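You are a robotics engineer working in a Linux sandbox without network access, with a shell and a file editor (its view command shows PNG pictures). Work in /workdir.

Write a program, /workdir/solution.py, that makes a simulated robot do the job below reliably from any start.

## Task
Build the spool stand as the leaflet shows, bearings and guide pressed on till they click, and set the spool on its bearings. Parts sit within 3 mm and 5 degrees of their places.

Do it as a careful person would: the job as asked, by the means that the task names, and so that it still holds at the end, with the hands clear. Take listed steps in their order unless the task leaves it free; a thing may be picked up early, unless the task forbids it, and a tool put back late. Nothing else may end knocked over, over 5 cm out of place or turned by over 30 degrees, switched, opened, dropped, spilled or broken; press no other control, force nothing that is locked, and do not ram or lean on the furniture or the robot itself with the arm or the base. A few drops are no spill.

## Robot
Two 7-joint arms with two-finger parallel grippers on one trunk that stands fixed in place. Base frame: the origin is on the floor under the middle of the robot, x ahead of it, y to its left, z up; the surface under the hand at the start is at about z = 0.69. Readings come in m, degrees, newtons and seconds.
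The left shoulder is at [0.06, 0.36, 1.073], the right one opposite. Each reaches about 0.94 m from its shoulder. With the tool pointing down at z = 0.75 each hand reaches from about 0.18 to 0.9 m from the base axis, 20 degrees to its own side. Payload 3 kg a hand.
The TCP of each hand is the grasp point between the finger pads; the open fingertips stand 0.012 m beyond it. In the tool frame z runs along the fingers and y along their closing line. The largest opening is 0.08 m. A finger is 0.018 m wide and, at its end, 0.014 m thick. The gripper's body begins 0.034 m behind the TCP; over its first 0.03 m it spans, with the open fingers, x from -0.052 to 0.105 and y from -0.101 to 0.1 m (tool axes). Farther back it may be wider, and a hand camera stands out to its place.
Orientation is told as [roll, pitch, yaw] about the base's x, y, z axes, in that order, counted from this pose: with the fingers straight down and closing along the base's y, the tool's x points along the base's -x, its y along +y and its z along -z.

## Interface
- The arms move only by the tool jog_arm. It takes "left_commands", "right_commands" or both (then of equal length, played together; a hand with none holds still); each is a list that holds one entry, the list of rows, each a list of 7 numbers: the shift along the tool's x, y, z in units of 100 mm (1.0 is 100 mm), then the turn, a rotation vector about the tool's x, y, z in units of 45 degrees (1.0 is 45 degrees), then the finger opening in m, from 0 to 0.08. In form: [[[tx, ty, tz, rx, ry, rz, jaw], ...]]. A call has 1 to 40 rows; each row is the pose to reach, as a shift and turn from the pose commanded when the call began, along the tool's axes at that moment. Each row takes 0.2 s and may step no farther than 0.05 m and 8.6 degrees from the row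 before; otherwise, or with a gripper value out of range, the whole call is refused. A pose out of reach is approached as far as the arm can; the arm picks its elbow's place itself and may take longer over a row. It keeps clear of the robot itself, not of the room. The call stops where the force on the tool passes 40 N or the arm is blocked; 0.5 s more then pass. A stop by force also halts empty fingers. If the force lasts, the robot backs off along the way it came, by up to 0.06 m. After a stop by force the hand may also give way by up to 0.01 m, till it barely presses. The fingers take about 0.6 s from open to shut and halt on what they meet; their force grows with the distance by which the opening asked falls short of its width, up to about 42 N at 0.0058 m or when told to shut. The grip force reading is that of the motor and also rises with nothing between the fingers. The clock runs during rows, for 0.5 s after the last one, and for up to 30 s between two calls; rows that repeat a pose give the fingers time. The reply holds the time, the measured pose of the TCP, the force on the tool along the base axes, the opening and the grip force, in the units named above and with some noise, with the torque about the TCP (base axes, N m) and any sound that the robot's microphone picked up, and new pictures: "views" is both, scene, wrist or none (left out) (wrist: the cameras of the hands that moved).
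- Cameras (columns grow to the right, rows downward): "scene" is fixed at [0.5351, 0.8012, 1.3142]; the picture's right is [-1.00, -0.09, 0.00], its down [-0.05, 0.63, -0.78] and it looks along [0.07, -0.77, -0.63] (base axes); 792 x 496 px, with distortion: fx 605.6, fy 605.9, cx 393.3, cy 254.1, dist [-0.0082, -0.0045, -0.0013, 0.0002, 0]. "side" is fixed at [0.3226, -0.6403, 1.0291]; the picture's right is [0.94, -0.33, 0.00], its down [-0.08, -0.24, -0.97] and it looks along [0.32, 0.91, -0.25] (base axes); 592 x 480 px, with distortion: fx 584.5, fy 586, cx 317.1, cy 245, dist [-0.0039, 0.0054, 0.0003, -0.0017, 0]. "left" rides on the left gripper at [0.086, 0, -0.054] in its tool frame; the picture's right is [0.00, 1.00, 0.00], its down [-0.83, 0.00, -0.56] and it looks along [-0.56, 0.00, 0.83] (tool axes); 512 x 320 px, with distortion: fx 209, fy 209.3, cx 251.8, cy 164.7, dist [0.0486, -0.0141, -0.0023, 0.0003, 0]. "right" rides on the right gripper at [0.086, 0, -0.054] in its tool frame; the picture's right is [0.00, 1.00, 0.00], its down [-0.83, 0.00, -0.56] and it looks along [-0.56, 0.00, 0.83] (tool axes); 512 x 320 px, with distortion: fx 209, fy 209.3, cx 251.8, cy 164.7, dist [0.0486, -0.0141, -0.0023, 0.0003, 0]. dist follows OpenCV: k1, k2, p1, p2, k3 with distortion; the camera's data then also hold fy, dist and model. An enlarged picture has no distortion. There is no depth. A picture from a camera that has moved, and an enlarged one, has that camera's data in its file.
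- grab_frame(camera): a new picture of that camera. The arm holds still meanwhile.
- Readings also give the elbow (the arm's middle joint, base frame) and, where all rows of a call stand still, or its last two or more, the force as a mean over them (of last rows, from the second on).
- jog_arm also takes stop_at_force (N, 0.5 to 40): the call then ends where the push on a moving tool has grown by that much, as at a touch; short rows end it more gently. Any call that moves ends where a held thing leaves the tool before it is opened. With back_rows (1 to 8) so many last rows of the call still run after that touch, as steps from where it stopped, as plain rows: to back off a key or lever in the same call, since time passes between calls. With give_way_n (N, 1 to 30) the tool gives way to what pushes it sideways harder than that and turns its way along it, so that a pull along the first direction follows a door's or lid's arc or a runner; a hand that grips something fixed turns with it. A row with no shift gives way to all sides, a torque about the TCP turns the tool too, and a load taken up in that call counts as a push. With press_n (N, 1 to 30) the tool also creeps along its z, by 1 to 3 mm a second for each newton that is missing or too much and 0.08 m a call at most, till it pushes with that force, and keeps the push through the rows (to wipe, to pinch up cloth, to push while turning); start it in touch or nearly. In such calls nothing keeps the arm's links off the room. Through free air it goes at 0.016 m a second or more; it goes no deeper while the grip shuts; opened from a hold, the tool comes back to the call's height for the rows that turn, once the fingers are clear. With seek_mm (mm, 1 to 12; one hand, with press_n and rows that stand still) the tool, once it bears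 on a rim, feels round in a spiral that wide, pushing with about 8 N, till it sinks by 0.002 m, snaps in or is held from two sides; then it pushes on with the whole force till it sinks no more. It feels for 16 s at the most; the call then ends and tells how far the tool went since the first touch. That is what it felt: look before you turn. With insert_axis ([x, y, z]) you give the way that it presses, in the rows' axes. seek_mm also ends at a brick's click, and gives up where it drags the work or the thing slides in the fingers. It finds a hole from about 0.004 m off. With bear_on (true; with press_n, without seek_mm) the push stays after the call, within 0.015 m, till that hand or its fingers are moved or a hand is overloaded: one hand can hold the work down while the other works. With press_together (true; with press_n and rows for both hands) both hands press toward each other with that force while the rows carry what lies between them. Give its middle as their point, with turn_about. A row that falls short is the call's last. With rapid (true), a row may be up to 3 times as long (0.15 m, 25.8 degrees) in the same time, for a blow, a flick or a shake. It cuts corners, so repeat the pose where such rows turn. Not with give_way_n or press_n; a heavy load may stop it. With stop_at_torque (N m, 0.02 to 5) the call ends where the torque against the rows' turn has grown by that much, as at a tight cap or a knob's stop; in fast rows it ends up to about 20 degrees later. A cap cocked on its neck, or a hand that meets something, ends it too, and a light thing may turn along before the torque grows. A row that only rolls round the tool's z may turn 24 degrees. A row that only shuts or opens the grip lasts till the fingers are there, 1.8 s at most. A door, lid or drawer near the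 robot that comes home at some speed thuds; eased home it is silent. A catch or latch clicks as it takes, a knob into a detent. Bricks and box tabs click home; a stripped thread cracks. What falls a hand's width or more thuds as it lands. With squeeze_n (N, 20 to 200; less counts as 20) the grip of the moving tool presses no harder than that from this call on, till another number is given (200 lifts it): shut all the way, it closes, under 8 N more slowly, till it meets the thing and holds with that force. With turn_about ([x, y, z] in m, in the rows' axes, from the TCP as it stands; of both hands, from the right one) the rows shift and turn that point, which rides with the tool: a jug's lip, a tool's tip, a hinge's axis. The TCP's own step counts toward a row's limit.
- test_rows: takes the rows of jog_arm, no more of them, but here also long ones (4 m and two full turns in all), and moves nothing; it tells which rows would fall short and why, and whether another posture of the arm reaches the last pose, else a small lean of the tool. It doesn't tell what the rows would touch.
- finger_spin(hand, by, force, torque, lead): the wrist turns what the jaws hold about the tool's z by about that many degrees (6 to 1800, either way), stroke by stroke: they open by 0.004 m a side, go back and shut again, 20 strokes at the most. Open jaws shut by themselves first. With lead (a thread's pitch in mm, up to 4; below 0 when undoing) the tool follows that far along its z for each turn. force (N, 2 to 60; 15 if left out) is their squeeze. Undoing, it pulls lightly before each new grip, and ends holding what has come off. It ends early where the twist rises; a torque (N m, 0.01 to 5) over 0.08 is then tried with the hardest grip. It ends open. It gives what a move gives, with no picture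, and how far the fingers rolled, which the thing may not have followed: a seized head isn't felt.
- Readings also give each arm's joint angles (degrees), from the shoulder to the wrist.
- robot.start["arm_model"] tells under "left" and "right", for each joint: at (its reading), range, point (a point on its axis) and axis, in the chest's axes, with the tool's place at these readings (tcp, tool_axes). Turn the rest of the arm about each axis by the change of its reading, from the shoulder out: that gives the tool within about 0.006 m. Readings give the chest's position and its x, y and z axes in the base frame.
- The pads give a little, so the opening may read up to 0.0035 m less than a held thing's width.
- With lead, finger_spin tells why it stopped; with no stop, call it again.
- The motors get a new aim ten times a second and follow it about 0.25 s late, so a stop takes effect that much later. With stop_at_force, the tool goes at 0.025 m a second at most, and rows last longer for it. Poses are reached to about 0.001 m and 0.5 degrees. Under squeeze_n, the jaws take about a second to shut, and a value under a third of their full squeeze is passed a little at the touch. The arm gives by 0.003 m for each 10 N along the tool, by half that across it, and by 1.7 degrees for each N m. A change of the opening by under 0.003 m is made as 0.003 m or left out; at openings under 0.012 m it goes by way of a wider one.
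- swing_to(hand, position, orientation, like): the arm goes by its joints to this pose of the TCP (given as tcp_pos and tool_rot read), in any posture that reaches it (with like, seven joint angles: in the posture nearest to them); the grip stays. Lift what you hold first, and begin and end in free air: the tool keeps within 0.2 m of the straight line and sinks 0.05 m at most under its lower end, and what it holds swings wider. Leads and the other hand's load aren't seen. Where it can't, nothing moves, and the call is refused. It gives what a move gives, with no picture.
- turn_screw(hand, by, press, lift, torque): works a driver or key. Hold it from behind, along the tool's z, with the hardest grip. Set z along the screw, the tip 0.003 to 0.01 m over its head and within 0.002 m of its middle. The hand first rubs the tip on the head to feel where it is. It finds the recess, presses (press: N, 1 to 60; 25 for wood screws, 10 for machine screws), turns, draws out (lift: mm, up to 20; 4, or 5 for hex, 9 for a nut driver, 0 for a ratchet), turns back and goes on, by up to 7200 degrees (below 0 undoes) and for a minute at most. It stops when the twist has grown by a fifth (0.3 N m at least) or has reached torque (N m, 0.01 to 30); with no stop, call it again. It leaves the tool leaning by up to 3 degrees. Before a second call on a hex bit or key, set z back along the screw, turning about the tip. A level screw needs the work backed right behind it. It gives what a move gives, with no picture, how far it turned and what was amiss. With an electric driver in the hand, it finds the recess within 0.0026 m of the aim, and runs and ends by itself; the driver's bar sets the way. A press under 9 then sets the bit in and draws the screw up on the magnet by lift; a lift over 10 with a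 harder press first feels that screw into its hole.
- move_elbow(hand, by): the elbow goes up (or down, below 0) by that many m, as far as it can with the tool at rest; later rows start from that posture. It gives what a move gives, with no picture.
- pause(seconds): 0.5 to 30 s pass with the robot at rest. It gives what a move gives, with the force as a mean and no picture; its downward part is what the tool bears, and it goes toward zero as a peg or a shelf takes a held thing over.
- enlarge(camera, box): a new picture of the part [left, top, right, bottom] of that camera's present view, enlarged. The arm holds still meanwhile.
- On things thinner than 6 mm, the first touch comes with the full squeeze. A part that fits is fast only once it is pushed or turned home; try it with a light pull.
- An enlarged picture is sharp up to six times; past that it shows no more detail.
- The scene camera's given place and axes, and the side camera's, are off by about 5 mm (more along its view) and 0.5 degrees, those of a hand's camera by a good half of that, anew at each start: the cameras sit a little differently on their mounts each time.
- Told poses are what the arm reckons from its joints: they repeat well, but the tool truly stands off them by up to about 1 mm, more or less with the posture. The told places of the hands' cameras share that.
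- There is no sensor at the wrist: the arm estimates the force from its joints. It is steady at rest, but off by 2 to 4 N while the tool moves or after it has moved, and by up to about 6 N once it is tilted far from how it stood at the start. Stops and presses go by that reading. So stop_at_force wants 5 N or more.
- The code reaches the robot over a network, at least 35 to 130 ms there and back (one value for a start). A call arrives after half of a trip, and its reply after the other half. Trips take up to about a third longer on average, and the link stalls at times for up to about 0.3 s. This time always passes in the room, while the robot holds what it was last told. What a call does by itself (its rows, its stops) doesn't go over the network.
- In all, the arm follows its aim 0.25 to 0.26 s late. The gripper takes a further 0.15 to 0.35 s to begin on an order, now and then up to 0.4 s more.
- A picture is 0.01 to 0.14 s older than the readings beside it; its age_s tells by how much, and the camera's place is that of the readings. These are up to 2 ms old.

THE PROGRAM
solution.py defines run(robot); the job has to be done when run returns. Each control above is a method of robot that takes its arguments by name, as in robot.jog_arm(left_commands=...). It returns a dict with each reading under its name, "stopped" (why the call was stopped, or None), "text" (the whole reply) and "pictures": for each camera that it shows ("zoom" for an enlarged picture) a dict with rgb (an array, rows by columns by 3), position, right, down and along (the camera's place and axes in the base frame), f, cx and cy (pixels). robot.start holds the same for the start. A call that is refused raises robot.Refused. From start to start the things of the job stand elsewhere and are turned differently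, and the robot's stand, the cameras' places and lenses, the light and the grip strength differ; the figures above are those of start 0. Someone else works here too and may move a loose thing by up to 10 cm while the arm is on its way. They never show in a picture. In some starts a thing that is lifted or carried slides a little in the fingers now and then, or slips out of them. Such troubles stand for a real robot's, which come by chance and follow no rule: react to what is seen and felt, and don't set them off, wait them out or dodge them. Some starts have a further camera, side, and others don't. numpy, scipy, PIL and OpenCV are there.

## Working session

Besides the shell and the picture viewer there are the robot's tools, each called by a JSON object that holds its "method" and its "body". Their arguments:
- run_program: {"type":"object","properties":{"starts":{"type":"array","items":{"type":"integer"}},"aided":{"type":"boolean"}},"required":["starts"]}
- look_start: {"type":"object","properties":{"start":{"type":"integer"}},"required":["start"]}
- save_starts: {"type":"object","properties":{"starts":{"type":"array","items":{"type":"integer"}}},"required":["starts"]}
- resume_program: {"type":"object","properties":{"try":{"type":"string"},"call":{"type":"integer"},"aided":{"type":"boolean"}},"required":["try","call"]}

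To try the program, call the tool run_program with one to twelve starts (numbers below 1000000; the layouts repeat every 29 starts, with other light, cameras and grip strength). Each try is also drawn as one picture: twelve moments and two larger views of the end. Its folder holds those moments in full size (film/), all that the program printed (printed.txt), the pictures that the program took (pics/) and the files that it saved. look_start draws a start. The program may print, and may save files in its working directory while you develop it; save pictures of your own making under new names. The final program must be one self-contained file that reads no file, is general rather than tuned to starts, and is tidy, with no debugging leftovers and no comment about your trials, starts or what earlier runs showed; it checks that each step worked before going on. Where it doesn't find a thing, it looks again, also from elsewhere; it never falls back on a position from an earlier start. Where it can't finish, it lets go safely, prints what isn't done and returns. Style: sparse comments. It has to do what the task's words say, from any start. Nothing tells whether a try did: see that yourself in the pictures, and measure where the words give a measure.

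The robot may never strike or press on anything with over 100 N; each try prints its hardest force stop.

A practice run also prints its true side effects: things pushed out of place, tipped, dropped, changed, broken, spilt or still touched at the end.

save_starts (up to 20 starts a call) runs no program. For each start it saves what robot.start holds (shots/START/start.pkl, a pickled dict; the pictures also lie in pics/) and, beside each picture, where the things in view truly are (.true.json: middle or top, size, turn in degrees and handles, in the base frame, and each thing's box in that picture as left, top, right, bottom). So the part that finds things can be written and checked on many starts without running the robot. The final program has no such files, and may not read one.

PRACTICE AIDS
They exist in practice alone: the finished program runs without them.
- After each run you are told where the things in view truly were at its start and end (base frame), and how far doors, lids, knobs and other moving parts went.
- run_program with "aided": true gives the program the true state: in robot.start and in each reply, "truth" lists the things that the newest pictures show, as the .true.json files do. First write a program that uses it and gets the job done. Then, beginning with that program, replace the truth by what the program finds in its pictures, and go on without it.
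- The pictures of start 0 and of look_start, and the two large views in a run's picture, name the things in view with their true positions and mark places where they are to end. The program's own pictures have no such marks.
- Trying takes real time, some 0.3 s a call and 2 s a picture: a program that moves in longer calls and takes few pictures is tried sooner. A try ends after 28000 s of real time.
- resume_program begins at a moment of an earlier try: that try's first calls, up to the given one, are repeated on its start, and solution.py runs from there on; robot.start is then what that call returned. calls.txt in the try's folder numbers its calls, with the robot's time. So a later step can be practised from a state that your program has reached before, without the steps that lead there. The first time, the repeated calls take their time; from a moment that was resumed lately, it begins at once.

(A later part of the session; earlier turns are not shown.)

```bash
cd /workdir; cat src/h_job.py
```

```text
# ---------------------------------------------------------------- finding the things and getting them ready

OVERVIEW = {"left": np.array([0.52, 0.24, 1.06]), "right": np.array([0.52, -0.12, 1.06])}
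OTHER_VIEWS = ((0, 0, 0), (0, 0.08, 0), (0.04, -0.06, -0.02), (-0.03, 0.16, 0.02))
FRAME_MEETING, SPOOL_MEETING = hold((0.70, 0.24, 0.84), 260, -45), flat(0.66, 0.08, 0.9, 90)
SPOTS = grid(0.25, 0.5, 0, step=0.01) + (0.65, 0.3, TABLE)


def frame_grasps(s):
    """The three holds that stand a lying frame up: by its waist's edges, by one end, and by its faces from above."""
    return (facing(-s * X, -UP, (0, 0.010, 0.0095)), facing(-s * Y, -s * X, (s * 0.05, 0.004, 0)),
            facing(-s * X, -Y, (-s * 0.016, 0.0205, 0)))


def edge_grasps(x, y, yaws=(0, 180), leans=(0, 20, -20, 40)):
    """Grasps across a frame's plate, which may slope a little between the fingers."""
    return [shift(x, y, 0) @ turn("x", slope) @ hold((0, 0, 0), yaw, lean) @ shift(0, 0, -0.0095 - abs(slope) * 0.00012)
            for slope in (0, 17, -17) for yaw in yaws for lean in leans]


def spool_grasp(lean):
    return turn("y", lean / 2) @ hold((0, 0, 0.047), 0, lean / 2)


def bearing_grasps(pegged):
    grasps = round_grasps(-0.0035 * UP, 0.008 if pegged else 0.0098)
    return grasps if pegged else grasps + [grasp @ shift(x, 0, 0) for x in (-0.0035, 0.0035) for grasp in grasps[:72]]


def rescue_grasps(kind):
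    """Sets of grasps for a part that lies anyhow, each with its opening and a cost."""
    if kind == "bearing":
        return [(bearing_grasps(pegged=False), 0.04, 0)]
    if kind == "guide":
        ways = [((0.0095, 0, EYE), 48, 0), ((0.0075, 0, EYE), 90, 70), ((0, 0, EYE), 0, 70),
                ((0.0075, 0, 0.038), 90, 80), ((0.0105, 0, 0.012), 120, 80)]
        ways = [(yaw, *way) for yaw in (0, 90) for way in ways] + [(90, (0.016, 0, EYE), 90, 110)]
        return [([turn("z", a) @ hold(point, 180, -lean) @ flip for a in (yaw, yaw + 180) for flip in (np.eye(4), FLIP)],
                 0.036 if point[2] == EYE else 0.026, cost) for yaw, point, lean, cost in ways]
    faces = [flat(x, y, 0, yaw) @ facing(X, -Y, (0, 0.003, 0)) @ flip for x, y in ((0, 0.01), (-0.048, 0.012), (0.048, 0.012))
             for yaw in range(0, 360, 30) for flip in (np.eye(4), FLIP)]
    waist, lobes = edge_grasps(0, 0.01), edge_grasps(-PIN_X, 0.025) + edge_grasps(PIN_X, 0.025)
    pins = [g for pin in PINS for g in round_grasps(pin + UP * 0.0095, 0.0085)]
    return [(waist + [OVER @ g for g in waist], 0.036, 0), (lobes + [OVER @ g for g in lobes], 0.066, 10), (pins, 0.036, 5),
            (faces, 0.04, 10)]


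def bearing_gaps(picture, at):
    """For each pin of a frame at this pose, how far its bearing stands off its seat; None where there is none."""
    seats = [at @ shift(*pin + UP * BEARING_TOP) for pin in PINS]
    fits = [fit_bearing(picture, seat @ shift(0, 0, 0.003), (0.001, 0.001, 0.005), (0.0003, 0.0003, 0.002, 0, 0, 0)) for seat in seats]
    return [(inv(seat) @ at)[2, 3] if share > AGREEMENT["bearing"] else None for seat, (at, share) in zip(seats, fits)]


class Bench(Hands):
    def __init__(self, robot):
        super().__init__(robot)
        self.built, self.passed, self.views = {}, None, itertools.cycle(OTHER_VIEWS)
        self.fitted = self.troubled = self.spool_taken = False

    @property
    def base(self):
        return self.room.one("base")

    @property
    def seat(self):
        return self.base.level @ shift(SLOT_X, 0, SPOOL_HEIGHT)

    def calibrate(self):
        for arm in self.arms:
            self.travel(arm, hold(OVERVIEW[arm.name] + (0.04, 0, -0.02), 0, 15))
            arm.calibrate()

    def overview(self):
        offset, pictures = next(self.views), []
        for arm in self.arms:
            self.travel(arm, hold(OVERVIEW[arm.name] + offset, 0), OPEN)
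        for arm in self.arms:
            pictures.append(self.photo(arm))
            white = white_point(pictures[-1])
            pictures[-1].rgb, arm.white = (pictures[-1].rgb / white).astype(np.float32), arm.white * white
        return Survey(pictures)

    def look_round(self, closely=False):
        """Finds all things afresh; closely, also such as have fallen."""
        room, survey = self.room, self.overview()
        away = [part.kind for part in (*self.built.values(), self.left.load) if part]
        if room.top is None or survey.top.volume > room.top.volume:
            room.top = survey.top
        heights = (0.07, CRADLED, 0.088, BASE_HEIGHT + SPOOL_HEIGHT) if self.spool_taken else (CRADLED,)
        spools = [] if "spool" in away else survey.spool(heights, room.all("spool"))
        loaded = "guide" in self.built and any(apart(spool.at, self.seat)[0] < 0.05 for spool in spools)
        cradles = room.all("cradle") or [Thing("cradle", raised(spool.level, -CRADLED)) for spool in spools]
        for spool in spools:
            spool.askew = self.spool_taken
        things = [survey.hide(thing) for thing in spools + cradles] + (survey.leaflet() or room.all("leaflet"))
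        if not spools and "spool" not in away:
            things += survey.toppled_spool() if self.spool_taken else room.all("spool")
        bases = room.all("base") if loaded else survey.base() or room.all("base")
        for base in bases:
            base.parts = self.built.values()
            if not loaded:
                self.orient(base)
            for part in base.parts:
                survey.hide(Thing(part.kind, base.at @ part.at))
        things += bases + survey.frames(2 - away.count("frame"))
        boards = survey.board() or room.all("board")
        if "guide" not in away:
            things += survey.guide(bearing_of(boards[0].at[:3, 0]) if boards else -90)
        for board in boards:
            pegs = [board.at @ shift(x, 0, ON_PEG) for x in PEGS]
            things += [Thing("bearing", at) for at in pegs if room.distance(at[:3, 3], things) > 0.02] + [board]
        room.things = things + [Thing("next table", shift(*room.top.min_bound, TABLE))]
        for guide in room.all("guide"):
            try:
                self.see(min(self.arms, key=lambda arm: apart(arm.aim, guide.at)[0]), guide)
                guide.askew |= room.distance(guide.place, boards) > 0.015
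            except Missing:
                guide.askew = True
        self.make_way(self.left)
        for thing in sorted(room.all("frame", "guide"), key=lambda thing: thing.askew):
            if not self.left.load and (thing.askew or closely and thing.kind == "frame"):
                self.make_out(thing)
        if closely and room.all("frame"):
            self.find_bearings()

    def orient(self, base):
        """Tells the base's two ends apart; once parts hide its holes, by how it stood before."""
        picture = self.photo(self.right if self.left.load else self.left, BASE.points(base.at), 0.015)
        ends = [base.level, base.level @ FLIP]
        if self.built:
            ends = [min(ends, key=lambda at: apart(at, self.base.at)[1])]
        fits = [fit(picture, BASE, at, (0.005, 0.005, 0, 0, 0, 3), 0.008) for at in ends]
        base.at = max(fits, key=lambda f: f[1])[0]

    def find_bearings(self):
        """Adds the bearings that lie about, from steep, enlarged pictures of the whole table."""
        room, arm, offset = self.room, self.left, next(self.views) * np.array([1, 0.4, 0])
        for y, x in itertools.product((0.76, 0.52, 0.28, 0.04, -0.2), (0.54, 0.68, 0.82)):
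            spots = grid(0.075, 0.125, 0, step=MM) + (x, y, TABLE + 0.012)
            spots = spots[inset(room.top, spots) > 0]
            if len(spots) < 100:
                continue
            way = (x, y, 1.0) + offset - arm.shoulder
            way[:2] *= min(1, 0.66 / np.linalg.norm(way[:2]))
            self.travel(arm, hold(arm.shoulder + way, 0), OPEN)
            picture = self.photo(arm, spots[::50], 0.012)
            for thing in room.all("leaflet"):
                picture.hide(thing.cloud)
            for part in self.built.values():
                picture.hide(put(self.base.at, part.cloud))
            for frame, pin in itertools.product(room.all("frame"), PINS):
                picture.hide(put(frame.at, drum(0.007, 0.011, 0.019) + pin))
            spots = spots[picture.shows(picture.project(spots), 10)]
            score = contrast(picture, BEARING, np.eye(4), spots) if len(spots) else np.zeros(1)
            while score.max() > 0.5:
                spot = spots[score.argmax()]
                score[np.linalg.norm(spots - spot, axis=1) < 0.012] = 0
                self.add_bearing(picture, picture.project(spot))

    def add_bearing(self, picture, pixel):
        room = self.room
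        for kinds, height in ((["base"], BASE_HEIGHT), (["frame"], PLATE), (["board"], BOARD_HEIGHT), ([], 0)):
            place = picture.on_level(pixel, TABLE + height + BEARING_HEIGHT)
            if room.distance(place, room.all(*kinds)) < 0.006:
                break
        near = {bearing: np.linalg.norm((bearing.place - place)[:2]) for bearing in room.all("bearing")}
        if min(near.values(), default=1) > 0.012:
            room.things = [thing for thing in room.things if near.get(thing, 1) > 0.021] + [Thing("bearing", shift(*place))]

    def make_out(self, thing):
        """Examines a part, and tells whether it is askew. A frame that hides its bearings lies on them."""
        picture = self.examine(thing)
        if thing.kind == "guide":
            thing.askew = tilt_of(thing.at) > 6
            if self.room.distance(thing.place, self.room.all("base", "board", "frame")) > 0.015:
                thing.height = TABLE
            return
        if put(inv(thing.at), picture.camera[:3, 3])[2] < 0:
            thing.at = thing.at @ OVER
        thing.height = TABLE + PLATE / 2
        thing.askew = tilt_of(thing.at) > 4 or thing.place[2] > thing.height + 0.004
        if thing.askew and self.fitted and bearing_gaps(picture, thing.at) == [None, None]:
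            thing.at = thing.at @ OVER

    def shortfall(self, spots, edge, reach, *keep_off):
        """By how much spots lack the room from the table's edge, the nearness and the distances from things."""
        lacks = [edge - inset(self.room.top, spots), np.linalg.norm((spots - self.left.shoulder)[:, :2], axis=1) - reach]
        lacks += [far - self.room.distance(spots, things) for far, things in keep_off]
        return np.linalg.norm(np.clip(lacks, 0, None), axis=0)

    def workplaces(self):
        spots = SPOTS[SPOTS[:, 1] < 0.33]
        lack = self.shortfall(spots, 0.11, 0.68, (0.19, self.room.all("spool", "leaflet", "guide")), (0.14, self.room.all("board")))
        return spots[lack < lack.min() + 0.003]

    def base_way(self):
        """Where the base will be on its way to the nearest place to work on it."""
        base, goals = self.base, self.workplaces()
        way = min((goals - base.place) * (1, 1, 0), key=np.linalg.norm) * (not self.built)
        return [Thing("base", shift(*way * t) @ base.at) for t in np.linspace(0, 1, 6)]

    def put_spool_away(self, arm):
        """Stands the spool on the nearest free spot; the right hand takes it back to the cradle."""
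        if arm is self.right:
            cradle = self.room.one("cradle")
            places = [cradle.at @ flat(0, 0, CRADLED, yaw) @ turn("y", roll) for yaw in (0, 180) for roll in range(0, 360, 10)]
            return self.set_down(arm, places, [cradle])
        now = arm.pose @ arm.load.at
        lack = self.shortfall(SPOTS, 0.09, 0.68, (0.2, self.room.things))
        spot = SPOTS[(lack + 0.01 * np.linalg.norm(SPOTS - now[:3, 3], axis=1)).argmin()]
        level = facing(unit(np.cross(now[:3, 1] * (1, 1, 0), UP)), UP, spot + UP * 0.07)
        self.set_down(arm, [level @ turn("y", roll) for roll in range(0, 360, 10)])

    def stand_spool(self, arm):
        """Stands a spool that is held by its wall on its rim, and draws the finger out of its hub."""
        spots, grasp = SPOTS[(np.round(SPOTS[:, :2] / 0.01) % 4 == 0).all(1)], inv(arm.load.at)
        lack = self.shortfall(spots, 0.11, 0.9, (0.11, self.room.things)) + 0.1 * np.linalg.norm(spots - arm.aim[:3, 3], axis=1)
        for spot in spots[np.argsort(lack)[:150]]:
            places = [flat(*spot + UP * 0.07, yaw) for yaw in range(0, 360, 30)]
            tools = [at @ turn("z", 90) @ turn("y", -90) @ turn("z", -bearing_of(grasp[:3, 3])) @ grasp for at in places]
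            costs = sum(self.costs(arm, [raised(tool, 0.008) @ shift(0, 0, -back) for tool in tools], OPEN) for back in (0, 0.07))
            if costs.min() < 240:
                break
        else:
            raise NoRoom("there is no room to stand the spool up")
        k = costs.argmin()
        self.travel(arm, raised(tools[k], 0.02))
        self.lower(arm, raised(tools[k], -0.012), 6, 0.0015)
        self.room.things.append(Thing("spool", places[k], askew=True))
        arm.grip(0.07)
        arm.move(arm.aim @ shift(0, 0, -0.07), step=0.01)

    def handy(self, kind, at):
        """Whether the left hand could stand a part up that lies so."""
        if kind == "frame" and tilt_of(at) < 1:
            return self.left.solve([at @ frame_grasps(s)[0] for s in (-1, 1)])[2].min() > 22
        if kind == "guide" and tilt_of(at) > 45:
            grasps = [grasp for grasps, _, cost in rescue_grasps(kind) if cost == 0 for grasp in grasps]
            return self.costs(self.left, at @ np.array(grasps), 0.036).min() < 60
        return True

    def put_away(self, arm):
        """Sets what the hand holds on a free spot, as near its proper way up as it can."""
        load = arm.load
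        if load.kind == "spool":
            return self.put_spool_away(arm)
        if load.kind == "toppled spool":
            return self.stand_spool(arm)
        room = 0.07 if load.kind == "bearing" else 0.13
        lack = self.shortfall(SPOTS, 0.095, 0.68, (1.45 * room, self.base_way()), (room, self.room.things))
        lack += 3 * (np.linalg.norm((SPOTS - arm.shoulder)[:, :2], axis=1) - 0.69).clip(0)
        spot = SPOTS[(lack + 0.01 * np.linalg.norm(SPOTS - self.base.place, axis=1)).argmin()]
        slopes = [turn(axis, angle * sign) for angle in (35, 50) for axis in "xy" for sign in (1, -1)]
        for stance in [np.eye(4), *(slopes if load.kind == "frame" else ()), pose((arm.pose @ load.at)[:3, :3])]:
            cloud = put(stance, CLOUDS[load.kind])
            places = [flat(*spot, yaw) @ shift(*-cloud.mean(0)[:2], -cloud[:, 2].min()) @ stance for yaw in range(0, 360, 15)]
            for choice in filter(None, ([at for at in places if self.handy(load.kind, at)], places)):
                with contextlib.suppress(NoRoom):
                    return self.set_down(arm, choice)
        self.set_down(arm, [raised(at, 0.02) for at in places])

    def nudge(self, thing):
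        """Pushes a thing that no grasp reaches toward the open. Tells whether it found a way."""
        room, cloud, others = self.room, thing.cloud, [other for other in self.room.things if other is not thing]
< truncated lines 268-415 >
....all("bearing")):
            self.move_aside(bearing)
        raise Trouble("no loose bearing is to be had")

    def set_bearing(self, frame, pin):
        """After a miss it tries further along the camera's view, where the picture tells least."""
        arm = self.left

        def tool(yaw, height, along=0):
            at = frame.level @ flat(*pin + UP * (PIN_TOP + BEARING_HEIGHT + height), yaw) @ inv(arm.load.at)
            return shift(*heading(bearing_of(at[:3, 0])) * along) @ at

        yaw = 30 * self.best(arm, [tool(yaw, 0) for yaw in range(0, 360, 30)], 0.034, [frame])
        self.travel(arm, tool(yaw, 0.012))
        for along in (0, 0.0012, -0.0012, 0.0024, -0.0024):
            self.see_load(arm)
            self.see(arm, frame)
            arm.move(tool(yaw, 0.002, along), step=0.003)
            if self.lower(arm, tool(yaw, -0.005, along), 8, MM) < 0.0025:
                return self.let_go(arm, 0.034, 0.015)
            arm.move(tool(yaw, 0.012), step=0.004)
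        raise Trouble("the bearing does not go onto its pin")

    def check_pins(self, frame):
        """The gaps of a frame's bearings. A bearing that lies cocked on a pin is noted as a loose one."""
        arm, tools = self.left, [raised(frame.level @ frame_grasps(s)[0], 0.05) for s in (-1, 1)]
        self.travel(arm, tools[self.best(arm, tools, OPEN)], OPEN)
        picture = self.see(arm, frame)
        gaps = bearing_gaps(picture, frame.at)
        frame.points = frame_cloud([gap is not None for gap in gaps])
        for pin in (put(frame.level, pin + UP * 0.016) for pin, gap in zip(PINS, gaps) if gap is None and self.troubled):
            at, share = any_bearing(picture, pin, 0.012)
            if share > AGREEMENT["bearing"]:
                twins = [bearing for bearing in self.room.all("bearing") if apart(bearing.at, at)[0] < 0.018]
                self.room.things = [thing for thing in self.room.things if thing not in twins] + [Thing("bearing", at, askew=True)]
        return gaps

    def fit_bearings(self, frame):
        """Each bearing is pressed at least once: one that has merely dropped onto its pin looks seated."""
        for again in range(4):
            gaps = self.check_pins(frame)
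            if again and all(gap is not None and gap < 0.0012 for gap in gaps):
                return
            for pin, gap in zip(PINS, gaps):
                if gap is None:
                    self.fetch_bearing()
                    frame.points = np.concatenate([frame.points, CLOUDS["bearing"] + pin + UP * BEARING_TOP])
                    self.set_bearing(frame, pin)
                if not again or gap is None or gap >= 0.0012:
                    self.press(put(frame.level, pin + UP * BEARING_TOP), range(0, 360, 30), 0.012, 34, frame)
        raise Trouble("the bearings do not go home")

    def insert_cost(self, hole, corner, pitch, grasp):
        tools = [self.base.level @ hole @ at @ grasp for at in (np.eye(4), leaning(corner, 12, pitch))]
        return self.costs(self.left, tools, 0.03, [self.base]).clip(0, 500).sum()

    def insert(self, hole, foot, corner, pitch, moves):
        """Corner first: it dips into the hole till it touches; then the moves draw it against the walls and stand it up.

        A move gives mm beyond the hole's corner, mm below the touch, roll and pitch. Where they jam, the moves are
        repeated higher up. Returns how deep the part then goes."""
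        arm, sign = self.left, np.sign(corner)

        def tool(dx, dy, depth, roll=0, tip=0):
            at = shift(*np.array([sign[0] * dx, sign[1] * dy, -depth]) * MM) @ leaning(corner, roll, tip)
            return self.base.level @ hole @ at @ inv(arm.load.at @ foot)

        arm.move(tool(-2.5, -2.5, -12, 12, pitch), step=0.004)
        touch = 4 - self.lower(arm, tool(-2.5, -2.5, 4, 12, pitch), 6, MM) / MM
        way = [np.linspace(a, b, 5)[1:] for a, b in zip([(-2.5, -2.5, 0, 12, pitch), *moves], moves)]
        for level in (touch, touch - 2):
            if not arm.feel(*(tool(*move + (0, 0, level, 0, 0)) for move in np.concatenate(way)), step=MM, stop_at_force=25):
                break
        return 0.008 - self.lower(arm, tool(moves[-1][0] - 0.5, moves[-1][1] - 0.5, 8), 8, MM)

    def fetch_frame(self, hole):
        """Fits a frame's bearings, lifts it and passes it to the right hand."""
        left, right = self.arms
        if not self.room.all("frame"):
            raise Trouble("no loose frame is in sight")
        frame = min(self.room.all("frame"), key=lambda frame: (not frame.askew, frame.place[1]))
        if not frame.askew:
            self.fit_bearings(frame)
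        self.fitted = True
        s = min((-1, 1), key=lambda s: self.insert_cost(hole, frame_corner(s), 5, inv(FRAME_FOOT) @ frame_grasps(s)[2]))
        waist, end = frame_grasps(s)[:2] if tilt_of(frame.level) < 90 else (OVER @ g for g in frame_grasps(-s)[:2])
        self.pick(left, frame, self.waist_grasps(frame, s), 0.036, (0.015, 0.025))
        self.travel(left, FRAME_MEETING @ inv(waist) @ inv(left.load.at))
        self.see_load(left)
        self.hand_over(left, right, end, 0.03, (0.004, 0.011), 0.036)
        self.passed = right.load

    def pass_frame_back(self):
        """The right hand turns the frame for the left one to take upright. Half-way, the left camera sees its face."""
        left, right = self.arms
        faces = frame_grasps(np.sign(inv(right.load.at)[0, 3]))[2]
        left.move(FRAME_MEETING @ shift(0, 0, -0.09))
        right.move(FRAME_MEETING @ inv(faces) @ turn("x", -36) @ inv(right.load.at))
        self.see_load(right, left)
        right.move(FRAME_MEETING @ inv(faces) @ inv(right.load.at))
        self.hand_over(right, left, faces, 0.03, (0.004, 0.011), 0.03)
        self.make_way(left)

    def stand_frame(self, hole):
        arm = self.left
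        if not (arm.load or self.right.load):
            self.clear_frames()
            self.place_base()
            self.fetch_frame(hole)
        if not arm.load:
            self.pass_frame_back()
        for _ in range(3):
            self.travel(arm, self.base.level @ raised(hole, 0.016) @ inv(arm.load.at @ FRAME_FOOT))
            self.see_load(arm)
            self.see(arm, self.base)
            if self.insert(hole, FRAME_FOOT, frame_corner(-np.sign(arm.load.at[0, 0])), 5, INTO_SLOT) > 0.0045:
                arm.feel(raised(arm.aim, 0.003), step=0.003)
                return self.let_go(arm, 0.022, 0.045)
        raise Trouble("the frame does not go into its slot")

    def build_side(self, side):
        """A press on the frame's waist tells whether it is in its slot; one that stands proud is set in anew."""
        arm, hole = self.left, flat(SLOT_X, side * SLOT_Y, 0, 90 - 90 * side)
        seat = raised(hole, -SLOT_DEPTH) @ inv(FRAME_FOOT)
        for frame in self.room.all("frame"):
            off = inv(self.base.level @ seat) @ frame.at
            if off[1, 1] > 0.9 and np.linalg.norm(off[:3, 3]) < 0.018:
                self.room.things.remove(frame)
                self.built[side] = Thing("frame", seat)
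        for _ in range(3):
            if side not in self.built:
                self.stand_frame(hole)
                self.built[side] = Thing("frame", seat)
            self.see(arm, self.base)
            yaw = bearing_of(self.base.at[:3, 0])
            proud = self.press(put(self.base.level @ seat, 0.02 * Y), (yaw, yaw + 180), 0, 15, self.base)
            if abs(proud) < 0.002:
                self.fitted = False
                return
            del self.built[side]
            if proud < 0:
                break
            self.room.things.append(Thing("frame", self.base.level @ raised(seat, proud), askew=True))
            self.pick(arm, self.room.things[-1], [shift(0, MM, 0) @ frame_grasps(s)[2] for s in (-1, 1)], 0.024, (0.004, 0.011))
        raise Trouble("the frame does not sit in its slot")

    def feel_foot(self, beside):
        """The camera sees the held guide edge-on; a touch on the base tells how far along that view its foot is."""
        arm = self.left
        self.travel(arm, self.base.level @ raised(beside, 0.016) @ inv(arm.load.at))
        self.see_load(arm)
        self.see(arm, self.base)
        tool = self.base.level @ beside @ inv(arm.load.at)
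        longer = self.lower(arm, raised(tool, -0.012), 6, MM) - 0.012
        view = arm.load.place - arm.mount[:3, 3]
        arm.load.at = shift(*view * longer / -(tool[2, :3] @ view)) @ arm.load.at
        arm.feel(raised(arm.aim, 0.006), step=0.004)

    def stand_guide(self):
        arm = self.left
        if not arm.load:
            guide = self.room.one("guide")
            grasps = [hold((0, 0, 0.062), yaw, lean) for yaw in (90, -90) for lean in range(0, 41, 5)]
            for _ in range(6):
                if guide.askew or np.isinf(self.grasp_cost(arm, guide, grasps, 0.034)):
                    guide = self.move_aside(guide)
            self.pick(arm, guide, grasps, 0.034, (0.006, 0.013))
        holes = [flat(SOCKET_X, 0, 0, yaw) for yaw in (0, 180)]
        corners = np.array(list(itertools.product((-0.005, 0.005), (-0.005, 0.005), [0])))
        hole, corner = min(itertools.product(holes, corners), key=lambda way: self.insert_cost(*way, 12, inv(arm.load.at)))
        near_side = np.sign(put(inv(self.base.level @ hole), arm.shoulder)[1])
        for _ in range(4):
            self.feel_foot(hole @ shift(0, -0.016 * near_side, 0))
            depth = self.insert(hole, np.eye(4), corner, 12, INTO_SOCKET)
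            if depth > 0.0025:
                self.built["guide"] = Thing("guide", shift(SOCKET_X, 0, -SOCKET_DEPTH))
                self.push_down(raised(arm.aim, depth - SOCKET_DEPTH), 34)
                return self.let_go(arm, 0.03, 0.04)
        raise Trouble("the guide does not go into its socket")

    def plant_guide(self):
        arm = self.left
        if "guide" not in self.built:
            arm.sounds = ""
            self.stand_guide()
        if "snap" not in arm.sounds:
            top = put(self.base.level, (SOCKET_X, 0, EYE + 0.011 - SOCKET_DEPTH))
            if abs(self.press(top, range(0, 360, 30), 0, 38, self.base)) > 0.002:
                del self.built["guide"]
                raise Trouble("the guide does not click home")

    def raise_spool(self, spool):
        """Takes a toppled spool by the wall between its hub and its rim."""
        grasps = [turn("z", a) @ hold((0, 0.048, 0.006), yaw) for a in range(0, 360, 20) for yaw in (0, 180)]
        arm = min(self.arms, key=lambda arm: max(15, self.grasp_cost(arm, spool, grasps, 0.07)))
        self.look_down(arm, spool.place, 0.21)
        self.see(arm, spool, 0.07)
        self.pick(arm, spool, grasps, 0.07, (0.034, 0.047))
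        self.stand_spool(arm)
        self.make_way(self.left)

    def spool_seated(self):
        arm, spool, seat = self.left, self.room.one("spool"), self.seat
        if apart(spool.at, seat)[0] > 0.05:
            return False
        views = [raised(seat @ spool_grasp(lean) @ flip, 0.06) for lean in (0, 20, -20) for flip in (np.eye(4), FLIP)]
        self.travel(arm, min(views, key=lambda view: self.costs(arm, [view], OPEN)[0] + apart(view, arm.aim)[1]), OPEN)
        self.see(arm, spool)
        off = inv(seat) @ spool.at
        return (abs(off[:3, 3]) < (0.012, 0.008, 0.006)).all() and abs(off[1, 1]) > np.cos(np.radians(5))

    def lower_spool(self):
        """One flange first, which pushes its frame upright, as the frames can lean inward."""
        arm = self.left
        seats = [flat(SLOT_X, 0, SPOOL_HEIGHT, yaw) @ turn("y", roll) for yaw in (0, 180) for roll in range(-180, 180, 10)]
        seat = seats[self.best(arm, [self.base.level @ at @ inv(arm.load.at) for at in seats], OPEN, [self.base])]

        def tool(side, out, up, roll=0):
            pivot = np.array([SLOT_X, side * 0.023, 0.025])
            tilt = shift(*pivot + (0, side * out * MM, up * MM)) @ turn("x", -side * roll) @ shift(*-pivot)
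            return self.base.level @ tilt @ seat @ inv(arm.load.at)

        views = [tool(side, 130, 20) @ shift(0.04, 0, 0) for side in (1, -1)]
        views.sort(key=lambda view: self.costs(arm, [view], arm.width)[0] + 100 * apart(view, arm.aim)[0])
        for side in (1, -1, 1):
            self.travel(arm, views[0])
            self.see_load(arm)
            if np.linalg.norm(arm.load.place) > 0.063:
                raise Trouble("the spool has slid out to the fingertips")
            self.see(arm, self.base)
            self.travel(arm, tool(side, -4, 30, 12))
            arm.feel(tool(side, -4, 7.5, 12), tool(side, 3.5, 7.5, 12), tool(side, 3.5, 7.5), tool(side, 0.5, 5), step=0.0015)
            if self.lower(arm, tool(side, 0.3, -7), 7, MM) < 0.0145:
                self.room.things.append(Thing("spool", arm.pose @ arm.load.at, askew=True))
                return self.let_go(arm, OPEN, 0.05)
            arm.feel(tool(side, 0, 40), step=0.005)
        raise Trouble("the spool does not go between the frames")

    def load_spool(self):
        for spool in self.room.all("toppled spool"):
            self.raise_spool(spool)
        if not self.left.load:
            if self.spool_seated():
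                return
            self.fetch_spool()
        self.lower_spool()
        if not self.spool_seated():
            raise Trouble("the spool does not rest on its bearings")

    def attempt(self, name, step):
        trouble = None
        for _ in range(TRIES):
            try:
                if trouble:
                    load = self.left.load
                    self.recover(isinstance(trouble, Missing) and load and load.kind != "bearing")
                step()
                return True
            except self.mishaps as why:
                trouble = why
                print(f"{name}: {why}")
        return False

    def withdraw(self):
        for arm in self.arms:
            with contextlib.suppress(*self.mishaps):
                self.back_off(arm)
            with contextlib.suppress(*self.mishaps):
                if arm.load:
                    self.put_away(arm)
            with contextlib.suppress(*self.mishaps):
                if arm.load:
                    self.lower(arm, raised(arm.aim, TABLE - put(arm.pose, arm.load.cloud)[:, 2].min() - 0.01), 6)
                    self.let_go(arm, min(OPEN, arm.width + 0.016))
                self.travel(arm, REST[arm.name])

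    def work(self):
        steps = [("finding the parts", lambda: (self.calibrate(), self.look_round())),
                 ("the first frame", lambda: self.build_side(1)), ("the second frame", lambda: self.build_side(-1)),
                 ("the guide", self.plant_guide), ("the spool", self.load_spool)]
        while steps and self.attempt(*steps[0]):
            del steps[0]
        self.withdraw()
        print("Not done: " + ", ".join(name for name, _ in steps) if steps else "The stand is built and carries the spool.")
```

```bash
cd /workdir; sed -n 262,420p src/h_job.py
```

```text
                    return self.set_down(arm, choice)
        self.set_down(arm, [raised(at, 0.02) for at in places])

    def nudge(self, thing):
        """Pushes a thing that no grasp reaches toward the open. Tells whether it found a way."""
        room, cloud, others = self.room, thing.cloud, [other for other in self.room.things if other is not thing]
        middle = np.r_[cloud.mean(0)[:2], max(TABLE, cloud[:, 2].min() - MM) + 0.015]

        def lack(way):
            return sum((self.shortfall(cloud + way * far, 0.06, 0.72, (0.12, others)) ** 4).mean() for far in (0.015, 0.03, 0.05))

        edge = min(0.025, inset(room.top, cloud).min())
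        ways = [way for way in map(heading, range(0, 360, 15)) if inset(room.top, cloud + way * 0.05).min() >= edge]
        for way, arm in itertools.product(sorted((way for way in ways if lack(way) < lack(0 * way)), key=lack), self.arms):
            back = ((cloud - middle) @ way)[abs((cloud - middle) @ np.cross(UP, way)) < 0.015].min()
            tools = [hold(middle + way * (back - 0.02), yaw, lean) for yaw in range(0, 360, 30) for lean in (0, 15, -15)]
            costs = self.costs(arm, tools, 0, least=MM)
            costs += sum(self.costs(arm, [shift(*way * far) @ tool for tool in tools], 0, [thing]) for far in (0.03, 0.06))
            if np.isfinite(costs.min()):
                self.make_way(arm)
                self.travel(arm, raised(tools[costs.argmin()], 0.04), 0)
                self.lower(arm, tools[costs.argmin()], 6)
                arm.feel(shift(*way * 0.06) @ arm.aim, step=0.005, stop_at_force=10)
                arm.feel(raised(arm.aim, 0.04), step=0.01)
                thing.at = shift(*way * 0.05) @ thing.at
                return True
        return False

    def move_aside(self, thing):
        """Puts a part on a free spot, by any grasp of either hand. Else it pushes the part, or clears the spool away."""
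        ways = [(self.grasp_cost(arm, thing, grasps, jaw) + cost + 200 * (arm is self.right), arm, grasps, jaw)
                for arm in self.arms for grasps, jaw, cost in rescue_grasps(thing.kind)]
        _, arm, grasps, jaw = min(ways, key=lambda way: way[0])
        try:
            self.pick(arm, thing, grasps, jaw, (0.004, jaw - 0.008))
        except NoRoom:
            moved = thing
            if not self.nudge(thing):
                if self.room.distance(thing.cloud, self.room.all("spool")).min() > 0.12:
                    raise NoRoom(f"there is no getting at the {thing.kind}") from None
                self.fetch_spool()
                self.put_away(self.left)
        else:
            self.put_away(arm)
            moved = self.room.things[-1]
        self.make_way(self.left)
        if thing.kind != "bearing" and (moved is thing or thing.askew or moved.askew):
            self.make_out(moved)
        return moved

    def fetch_spool(self):
        """Ends with the spool in the left hand."""
        left, right = self.arms
        spool, widths, self.spool_taken = self.room.one("spool"), (0.04, 0.05), True
        grasps = [spool_grasp(lean) @ flip for lean in range(-50, 51, 5) for flip in (np.eye(4), FLIP)]
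        grasps += [flip @ turn("y", roll) @ spool_grasp(30) for roll in (30, 40, 50) for flip in (np.eye(4), FLIP)]
        if self.grasp_cost(left, spool, grasps, OPEN) < max(self.grasp_cost(right, spool, grasps, OPEN), 60):
            return self.pick(left, spool, grasps, OPEN, widths)
        self.pick(right, spool, grasps, OPEN, widths)
        self.travel(right, SPOOL_MEETING @ turn("y", -50) @ spool_grasp(0))
        self.see_load(right)
        at = right.pose @ right.load.at
        wanted = pose(SPOOL_MEETING[:3, :3], at[:3, 3]) @ turn("y", 50) @ spool_grasp(0) @ FLIP
        self.hand_over(right, left, inv(at) @ wanted, OPEN, widths, OPEN)
        self.make_way(left)

    def waist_grasps(self, frame, s):
        if tilt_of(frame.level) < 90:
            return [frame_grasps(s)[0]]
        return [OVER @ g for g in edge_grasps(0, 0.01, [90 + 90 * s], [0])]

    def clear_frames(self):
        """Moves the frames aside that are in the base's way or hard to get at."""
        for frame in sorted(self.room.all("frame"), key=lambda frame: (-frame.place[2] * frame.askew, -frame.place[1])):
            for _ in range(2):
                cost = max(self.grasp_cost(self.left, frame, self.waist_grasps(frame, s), 0.036) for s in (-1, 1))
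                propped = frame.askew and tilt_of(frame.at) < 150
                if propped or cost > 12 or self.room.distance(frame.cloud, self.base_way()).min() < 0.06:
                    frame = self.move_aside(frame)
                if not propped:
                    break

    def place_base(self):
        arm = self.left
        for _ in range(6):
            base, goals = self.base, self.workplaces()
            if self.built or np.linalg.norm((goals - base.place)[:, :2], axis=1).min() < 0.025:
                return
            hook, way = plan_tow(self.room, arm, goals)
            self.travel(arm, raised(base.level @ hook, 0.025), OPEN)
            self.see(arm, base)
            arm.move(raised(base.level @ hook, 0.004), step=0.008)
            if self.lower(arm, raised(base.level @ hook, -0.007), 6, MM) > 0.006:
                raise Trouble("the finger missed the base's slot")
            arm.feel(shift(*way) @ arm.aim, step=0.005, stop_at_force=18)
            arm.feel(raised(arm.aim, 0.03), step=0.01)
            self.look_round(self.fitted)
        raise Trouble("the base does not come within reach")

    def back_off(self, arm):
        if arm.load:
            arm.feel(raised(arm.aim, 0.02), step=0.005)
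        elif arm.aim[2, 3] < 0.95:
            arm.grip(min(OPEN, arm.width + 0.012))
            arm.feel(arm.aim @ shift(0, 0, -0.06), step=0.015)
        arm.lift_elbow()

    def recover(self, keep_load):
        self.troubled = True
        for arm in self.arms:
            self.back_off(arm)
        if self.right.load:
            if self.right.load is self.passed:
                return
            self.make_way(self.right)
            self.put_away(self.right)
        self.make_way(self.left)
        if self.left.load and not keep_load:
            self.put_away(self.left)
        self.look_round(closely=not self.left.load)


# ---------------------------------------------------------------- the job

FRAME_FOOT = facing(X, Y, (0, 0, 0))
INTO_SLOT = ((-2.5, 1, 1.4, 12, 5), (-2.5, 1, 2.4, 6, 5), (-2.5, 1, 3.4, 0, 5), (-2.5, -2, 3.8, 0, 5), (-2.5, 0.5, 4, 0, 5),
             (2.4, 0.5, 4, 0, 4), (2.4, 0.5, 5, 0, 0))
INTO_SOCKET = ((1.6, 1.6, 1.4, 12, 12), (1.6, 1.6, 2.4, 6, 6), (1.6, 1.6, 3.4, 0, 4), (1.6, 1.6, 4.9, 0, 0))
TRIES = 14


def leaning(corner, roll, pitch):
    """A part's pose, in the axes of its hole, when it leans on a corner of its foot."""
    return shift(*corner) @ turn("x", -np.sign(corner[1]) * roll) @ turn("y", np.sign(corner[0]) * pitch) @ shift(*-corner)


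def frame_corner(s):
    return np.array([-s * 0.06, PLATE / 2, 0])


class Job(Bench):
    def fetch_bearing(self):
        """Takes the nearest bearing; first those that are not on a peg."""
        def pegged(bearing):
            return abs(bearing.height - PEG_LEVEL) < 1e-6

        for bearing in sorted(self.room.all("bearing"), key=lambda b: (not b.askew, pegged(b), -b.place[1])):
            try:
                return self.pick(self.left, bearing, bearing_grasps(pegged(bearing)), 0.04, (0.017, 0.024))
            except NoRoom:
                continue
            except Missing:
                self.room.things.remove(bearing)
        for bearing in itertools.filterfalse(pegged, self.room.all("bearing")):
            self.move_aside(bearing)
        raise Trouble("no loose bearing is to be had")

    def set_bearing(self, frame, pin):
        """After a miss it tries further along the camera's view, where the picture tells least."""
```

```bash
cd /workdir; cat src/f_hands.py; cat dev/dry_g.py
```

```text
# ---------------------------------------------------------------- looking, reaching, picking, pressing

REST = {"left": hold((0.45, 0.5, 1.0), 0), "right": hold((0.42, -0.48, 1.02), 0)}
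AGREEMENT = {"base": 0.35, "frame": 0.45, "bearing": 0.55, "guide": 0.3, "spool": 0.3, "toppled spool": 0.55}


def round_grasps(middle, depth):
    """Grasps from all round on an upright cylinder, whose middle comes this far beyond the TCP."""
    return [hold(middle, yaw, lean) @ shift(0.0075 * np.sin(np.radians(lean)), 0, -depth)
            for lean in (0, 7, 14, 22, 30, 37) for yaw in range(0, 360, 15)]


def tools_for(thing, grasps, jaw):
    """Tool poses for grasps on a thing; where its pose is unsure, nearly level ones are levelled and kept off the table."""
    tools, tips = [thing.level @ grasp for grasp in grasps], grid(0.01, 0, 0, step=0.01) + (0, jaw / 2 + 0.015, 0.012)
    for k, tool in enumerate(tools if thing.askew and thing.kind != "frame" else ()):
        slope = np.degrees(np.arcsin(tool[2, 1].clip(-1, 1)))
        if abs(slope) < 8:
            tool = shift(*tool[:3, 3]) @ turn(np.cross(UP, tool[:3, 1]), slope) @ pose(tool[:3, :3])
            tools[k] = raised(tool, np.clip(TABLE - put(tool, tips)[:, 2].min(), 0, 0.004))
    return tools


def fit_bearing(picture, guess, spans, slack):
    """Like fit, after a search within these spans. The metal may look brighter or darker than the even seal."""
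    offsets = grid(*spans, step=0.6 * MM)
    score = contrast(picture, BEARING, guess, offsets)
    if score.max() < 0.4:
        return guess, 0.0
    at, plain = guess @ shift(*offsets[score > score.max() - 0.04].mean(0)), copy.copy(picture)
    light, plain.hidden, fits = cv2.GaussianBlur(picture.rgb.mean(-1), None, 0.7), 0 * picture.hidden, []
    seal = np.median(picture.sample(picture.project(put(at, circle(0.0076, 24) @ [X, Y])), light))
    for full in (200, 70, 25):
        plain.rgb = np.dstack([20 + 600 * (abs(light - seal) / full).clip(0, 1)] * 3)
        fits.append(fit(plain, BEARING, at, slack, 0.0015))
    return max(fits, key=lambda f: f[1])


def any_bearing(picture, near, reach):
    """Like fit_bearing, for one that may lie tilted or at another height."""
    view, offsets = unit(near - picture.camera[:3, 3]), grid(reach, reach, 0, step=0.8 * MM)
    guesses = [twist(np.r_[near + view * deeper, np.radians(tilt)]) for deeper in (-0.012, -0.005, 0.002, 0.009)
               for tilt in grid(30, 30, 0, step=10) if np.linalg.norm(tilt) < 35]
    guesses.sort(key=lambda at: -contrast(picture, BEARING, at, offsets).max())
    fits = [fit_bearing(picture, at, (reach, reach, 0), (0.003, 0.003, 0.003, 8, 8, 0)) for at in guesses[:6]]
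    return max(fits, key=lambda f: f[1] - 0.002 * tilt_of(f[0]))


def fit_flange(picture, guess, reach):
    """Like fit, for a toppled spool: its dark hub is sought first, then its height and tilt."""
    offsets = grid(reach, reach, 0, step=0.002)
    hub = put(guess, offsets[contrast(picture, FLANGE, guess, offsets, 0.003).argmax()] + UP * 0.023)
    view = unit(hub - picture.camera[:3, 3])
    guesses = [twist(np.r_[hub - view * nearer, np.radians(tilt)]) @ shift(0, 0, -0.023)
               for nearer in (0, 0.02, 0.04) for tilt in grid(40, 40, 0, step=20)]
    return max((fit(picture, FLANGE, at, (0.008, 0.008, 0.008, 10, 10, 0), 0.01) for at in [guess, *guesses]), key=lambda f: f[1])


class Missing(Trouble):
    """A close look did not show a thing where it was expected."""


class NoRoom(Trouble):
    """A hand cannot get at a place."""


class Hands:
    def __init__(self, robot):
        readings = dict(robot.start)
        self.arms = self.left, self.right = Arm(robot, "left", readings), Arm(robot, "right", readings)
        self.room, self.touches, self.mishaps = Room(), [], (Trouble, robot.Refused, ValueError)

    def costs(self, arm, poses, jaw, skip=(), least=0.003):
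        """Low for tool poses that are good to come down on: clear, well within reach, upright and not twice blocked."""
        poses = np.array(poses)
        gaps = self.room.clearance(arm, [drawn_off(p, h) for h in (0, 0.025, 0.05) for p in poses], jaw, skip)
        gaps = gaps.reshape(3, -1).min(0)
        q, _, room = arm.solve(poses)
        cost = (180 - tilt_of(poses) + 0.02 * abs(q[:, 6] - arm.read("joint angles")[6])
                + 1.2 * (18 - room).clip(0) + 3000 * (0.013 - gaps).clip(0))
        blocked = np.array([sum((np.array(apart(p, touch)) < (0.012, 25)).all() for touch in self.touches) for p in poses])
        return np.where((gaps < least) | (blocked > 1), np.inf, cost)

    def grasp_cost(self, arm, thing, grasps, jaw):
        return self.costs(arm, tools_for(thing, grasps, jaw), jaw, [thing]).min()

    def best(self, arm, poses, jaw, skip=()):
        costs = self.costs(arm, poses, jaw, skip)
        if np.isinf(costs.min()):
            raise NoRoom(f"the {arm.name} hand has no room there")
        return int(costs.argmin())

    def detours(self, arm, track):
        """Bent versions of a track; first those that carry the load over bare table, well within its edges."""
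        along = np.linspace(0, np.pi, len(track))
        aside = np.cross(UP, unit((track[-1] - track[0])[:3, 3] * (1, 1, 0)))
        ways = np.array([track[:, :3, 3] + np.outer(a * np.sin(along) + b * np.sin(2 * along), aside)
                         for a, b in grid(0.2, 0.08, step=0.04)])
        room = 0.03 + np.ptp(CLOUDS[arm.load.kind], axis=0).max() / 2
        risk = ((room - self.room.distance(ways, self.room.things)).clip(0) + 3 * (room + 0.03 - inset(self.room.top, ways)).clip(0)
                + 3 * (np.linalg.norm((ways - arm.shoulder)[..., :2], axis=-1) - 0.76).clip(0))
        lengths = np.linalg.norm(np.diff(ways, axis=1), axis=-1)
        order = np.argsort((lengths * (1 + 60 * (risk[:, 1:] + risk[:, :-1]))).sum(1))
        return [np.array([pose(p[:3, :3], place) for p, place in zip(track, way)]) for way in ways[order[:2]]]

    def over_things(self, arm, track, jaw):
        """The track at heights that clear everything, or None. A load is kept low."""
        track, ends = track.copy(), track[[0, -1], 2, 3]
        heights, count = track[:, 2, 3], np.arange(len(track))
        if arm.load:
            heights[:] = TABLE + 0.02 - (track[:, 2, :3] @ arm.load.cloud.T).min(1)
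        else:
            heights[:] = heights.clip(np.clip(ends[1], TABLE + 0.044, 0.9))
        heights[[0, -1]] = heights[[0, -1]].clip(ends)
        while heights.max() < 1.14:
            heights[:] = (heights - 0.018 * abs(count - count[:, None])).max(1)
            low = self.room.clearance(arm, track, jaw, passing=True) < (0.011 if arm.load else 0.017)
            if not low.any():
                return track
            heights[low] += 0.012

    def travel(self, arm, target, jaw=None):
        straight, jaw = arm.track(target), arm.jaw if arm.load or jaw is None else jaw
        tracks = self.detours(arm, straight) + [straight] if arm.load else [straight]
        for track in (self.over_things(arm, track, max(arm.width, jaw)) for track in tracks):
            if track is not None:
                if jaw != arm.jaw:
                    arm.feel(track[0], step=0.03)
                    arm.jaw = jaw
                return arm.move(*track, target)
        raise NoRoom(f"the {arm.name} arm finds no clear way")

    def make_way(self, arm):
        """Sends the other hand to its resting place."""
        other = self.left if arm is self.right else self.right
        if apart(other.aim, REST[other.name])[0] > 0.02:
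            self.travel(other, REST[other.name])

    def photo(self, arm, points=None, margin=0):
        picture = arm.photo(points, margin)
        for holder in self.arms:
            if holder.load:
                picture.hide(put(holder.pose, holder.load.cloud))
        return picture

    def see(self, arm, thing, reach=0.012):
        """Corrects the pose of a resting thing from a close picture, and returns the picture."""
        shape, guess, least = SHAPES[thing.kind], thing.level, AGREEMENT[thing.kind]
        picture = self.photo(arm, shape.points(guess), reach + 0.004)
        hidden, askew = picture.hidden.copy(), thing.askew
        for part in thing.parts:
            picture.hide(put(guess, part.cloud))
        if thing.kind == "bearing":
            at, share = fit_bearing(picture, guess, (reach, reach, 0), (0.002, 0.002, 0, 0, 0, 0))
            if share < 0.75:
                tilted, more = any_bearing(picture, guess[:3, 3], reach)
                if more > share + 0.1:
                    at, share, askew = tilted, more, True
        elif shape is FLANGE:
            at, share = fit_flange(picture, guess, reach)
        elif askew:
            others = [shift(*by * reach) @ guess for by in grid(2, 2, 2 if thing.kind == "spool" else 1, step=1)]
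            at, share = fit_near(picture, shape, guess, (0.003, 0.003, 0.003, 3, 3, 3), reach / 2, others)
        else:
            at, share = fit_level(picture, shape, guess, reach)
        if share < least:
            raise Missing(f"the {thing.kind} is not where it was")
        thing.at, thing.askew, picture.hidden = at, askew, hidden
        return picture

    def look_down(self, arm, point, far):
        tools = [hold((*point[:2], TABLE), yaw, lean) @ shift(0, 0, -far) for lean in (0, 20, 40) for yaw in range(0, 360, 30)]
        self.make_way(arm)
        self.travel(arm, tools[self.best(arm, tools, OPEN)], OPEN)

    def examine(self, thing):
        """Finds a frame's or the guide's pose afresh from above, however it lies. Returns the picture."""
        arm, middle = self.left, thing.cloud.mean(0)
        self.look_down(arm, middle, 0.17)
        picture = self.photo(arm, grid(0.085, 0.085, 0, step=0.085) + middle)
        for base in self.room.all("base"):
            for part in base.parts:
                picture.hide(put(base.at, part.cloud))
        picture.hidden[cv2.dilate(tint(picture.rgb, "teal"), None, iterations=4) > 0.5] *= thing.kind != "guide"
        for other in self.room.all(thing.kind, "leaflet"):
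            if other is not thing:
                picture.hide(other.cloud)
        at, share = any_pose(picture, thing.kind)
        if share < AGREEMENT[thing.kind]:
            raise Missing(f"the {thing.kind} is not to be made out")
        thing.at, thing.height = at, at[2, 3]
        return picture

    def see_load(self, arm, eye=None):
        """Corrects the pose of what the hand holds, by its own camera or another arm's. The pads keep it square."""
        load, shape = arm.load, SHAPES[arm.load.kind]
        picture = (eye or arm).photo(shape.points(arm.pose @ load.at), 0.012)
        hand = arm.pose if eye else picture.hand
        if load.kind == "bearing":
            square = turn("z", bearing_of(load.at[1, :3]))
            at, share = fit_bearing(picture, hand @ load.at @ square, (0.0006, 0.006, 0.006), (MM, 0.003, 0.003, 4, 0, 0))
            at = at @ inv(square)
        else:
            across, (span, turns) = abs(load.at[1, :3]), (0.024, [0]) if load.kind == "spool" else (0.016, [-15, 0, 15])
            slid = [hand @ shift(*by) @ turn("y", a) @ load.at for by in grid(span, 0, span, step=0.008) for a in turns]
            slack = np.r_[0.003 - 0.002 * across, 1 + 2.5 * across]
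            at, share = fit_near(picture, shape, hand @ load.at, slack, 0.007, slid)
        if share < AGREEMENT[load.kind]:
            raise Trouble(f"the {load.kind} does not sit as it should in the {arm.name} hand")
        load.at = inv(hand) @ at

    def lower(self, arm, target, force=10, step=0.004):
        """Goes down, slowly at the end, until it touches. Returns how far above the target the hand ends."""
        near = between(target, arm.aim, 0.004 / max(apart(target, arm.aim)[0], 0.004))
        arm.play(stepped([arm.aim, near], step) + stepped([near, target, target], MM), stop_at_force=force)
        return arm.pose[2, 3] - target[2, 3]

    def pick(self, arm, thing, grasps, jaw, widths):
        """Takes a thing by the best of these grasps (in the thing's axes) and lifts it."""
        self.make_way(arm)
        for _ in range(2):
            k = self.best(arm, tools_for(thing, grasps, jaw), jaw, [thing])
            tool = tools_for(thing, grasps, jaw)[k]
            hover = thing.cloud[:, 2].max() + 0.03 - tool[2, 3]
            self.travel(arm, drawn_off(tool, hover), jaw)
            self.see(arm, thing)
            tool = tools_for(thing, grasps, jaw)[k]
            if np.isfinite(self.costs(arm, [tool], jaw, [thing])):
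                break
        else:
            raise NoRoom(f"the {arm.name} hand has no room at the {thing.kind}")
        arm.move(drawn_off(tool, hover - 0.008))
        if self.lower(arm, tool) > 0.0025:
            self.touches.append(tool)
            arm.feel(drawn_off(tool, hover), step=0.008)
            raise Trouble(f"the fingers touched something on their way to the {thing.kind}")
        arm.take(thing.kind, tool @ inv(grasps[k]), *widths)
        self.room.things.remove(thing)
        arm.feel(raised(arm.aim, 0.025), step=0.006)

    def hand_over(self, giver, taker, grasp, jaw, widths, release):
        kind, at = giver.load.kind, giver.pose @ giver.load.at
        ready = at @ grasp @ shift(0, 0, -0.09)
        if apart(taker.aim, ready)[0] > 0.05:
            self.travel(taker, ready, jaw)
        taker.jaw = jaw
        taker.move(ready, at @ grasp @ shift(0, 0, -0.04))
        taker.feel(at @ grasp, step=0.005, stop_at_force=10)
        taker.take(kind, at, *widths)
        giver.grip(release)
        giver.move(giver.aim @ shift(0, 0, -0.09), step=0.02)

    def let_go(self, arm, jaw, rise=0.03):
        arm.grip(jaw)
        arm.feel(drawn_off(arm.aim, rise), step=0.01)

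    def set_down(self, arm, places, skip=()):
        """Puts the load at the best of these poses."""
        jaw, tools = min(arm.width + 0.016, OPEN), [at @ inv(arm.load.at) for at in places]
        k = self.best(arm, [raised(tool, 0.008) for tool in tools], jaw, skip)
        self.travel(arm, raised(tools[k], 0.02))
        self.lower(arm, raised(tools[k], -0.012), 6, 0.0015)
        self.room.things.append(Thing(arm.load.kind, places[k], tilt_of(places[k]) > 1))
        self.let_go(arm, jaw)

    def push_down(self, tool, force):
        """Pushes the left hand down to a pose with this force. Returns how far above it the hand stays."""
        beyond = 0.004 + force * 0.0006
        return self.lower(self.left, raised(tool, -beyond), force, MM) - beyond

    def press(self, top, yaws, jaw, force, thing):
        """Presses on a point of a thing with the fingertips."""
        arm, tools = self.left, [hold(top + UP * 0.012, yaw) for yaw in yaws]
        tool = tools[self.best(arm, tools, jaw, [thing])]
        self.travel(arm, raised(tool, 0.03), jaw)
        arm.move(raised(tool, 0.011), step=0.005)
        left_over = self.push_down(tool, force)
        arm.feel(raised(tool, 0.03), step=0.01)
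        return left_over
import warnings; warnings.filterwarnings("ignore")
from dry import *
import copy as cp
class G(Dry):
    def make_out(s,t):
        Dry.make_out(s,t)
        if t.kind=='guide': t.askew=tilt_of(t.at)>6; t.height=t.height if t.askew else TABLE
    def fetch_spool(s): s.notes.append('SPOOL'); super().fetch_spool()
    def pick(s,arm,t,*a):
        super().pick(arm,t,*a); s.notes.append(arm.name[0]+t.kind[0])
    def move_aside(s,t): return Job.move_aside(s,t)
def built(n):
    f=f'/tmp/built{n}.pkl'
    if not os.path.exists(f):
        j=make(n); import dry; dry._way.clear(); j.look_round(); j.build_side(1); j.build_side(-1); pickle.dump(([(t.kind,t.at) for t in j.room.things],{k:(t.kind,t.at) for k,t in j.built.items()}),open(f,'wb'))
    things,b=pickle.load(open(f,'rb')); j=make(n); j.__class__=G; j.room.things=[Thing(*t) for t in things if t[0]!='bearing']; j.built.update({k:Thing(*t) for k,t in b.items()}); j.base.parts=j.built.values()
    j.room.things+=[Thing('bearing',j.room.one('board').at@shift(x,0,ON_PEG)) for x in PEGS]
    for a in j.arms: a.play([REST[a.name]])
    return j
for seed in map(int,sys.argv[1].split(',')):
  for n in (map(int,sys.argv[2:]) if sys.argv[2:] else range(29)):
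    j=built(n); rng=np.random.default_rng(seed*100+n); g=j.room.one('guide'); p0=g.place.copy(); t0=time.time()
    while True:
        c=p0+(j.base.place-p0)*rng.uniform(0,0.8)**2+rng.normal(size=3)*0.05+(0.02,0,0)
        edge=rng.random()<0.4
        at=flat(*c[:2],TABLE+0.005,rng.uniform(0,360))@turn('y',85 if edge else 90)@turn('z',90*edge)@shift(0,0,-0.04); at[2,3]=TABLE+0.005
        cl=put(at,CLOUDS['guide'])
        if inset(j.room.top,cl).min()>0 and j.room.distance(cl,j.room.all('base','cradle','board')).min()>0.004 and put(inv(j.room.one('leaflet').at),cl)[:,0].max()<0: break
    g.at,g.askew=at,True; res='ok'
    try: j.plant_guide(); j.notes.append("|"); j.load_spool()
    except Trouble as e:
        import traceback
        res=f'FAIL {e} @'+'/'.join(f.name for f in traceback.extract_tb(e.__traceback__)[2:])
    print(n,seed,np.round(cl.mean(0)[:2]*1000).astype(int),'edge' if edge else 'flat',res,*j.notes,f'{time.time()-t0:.0f}s',flush=True)
```

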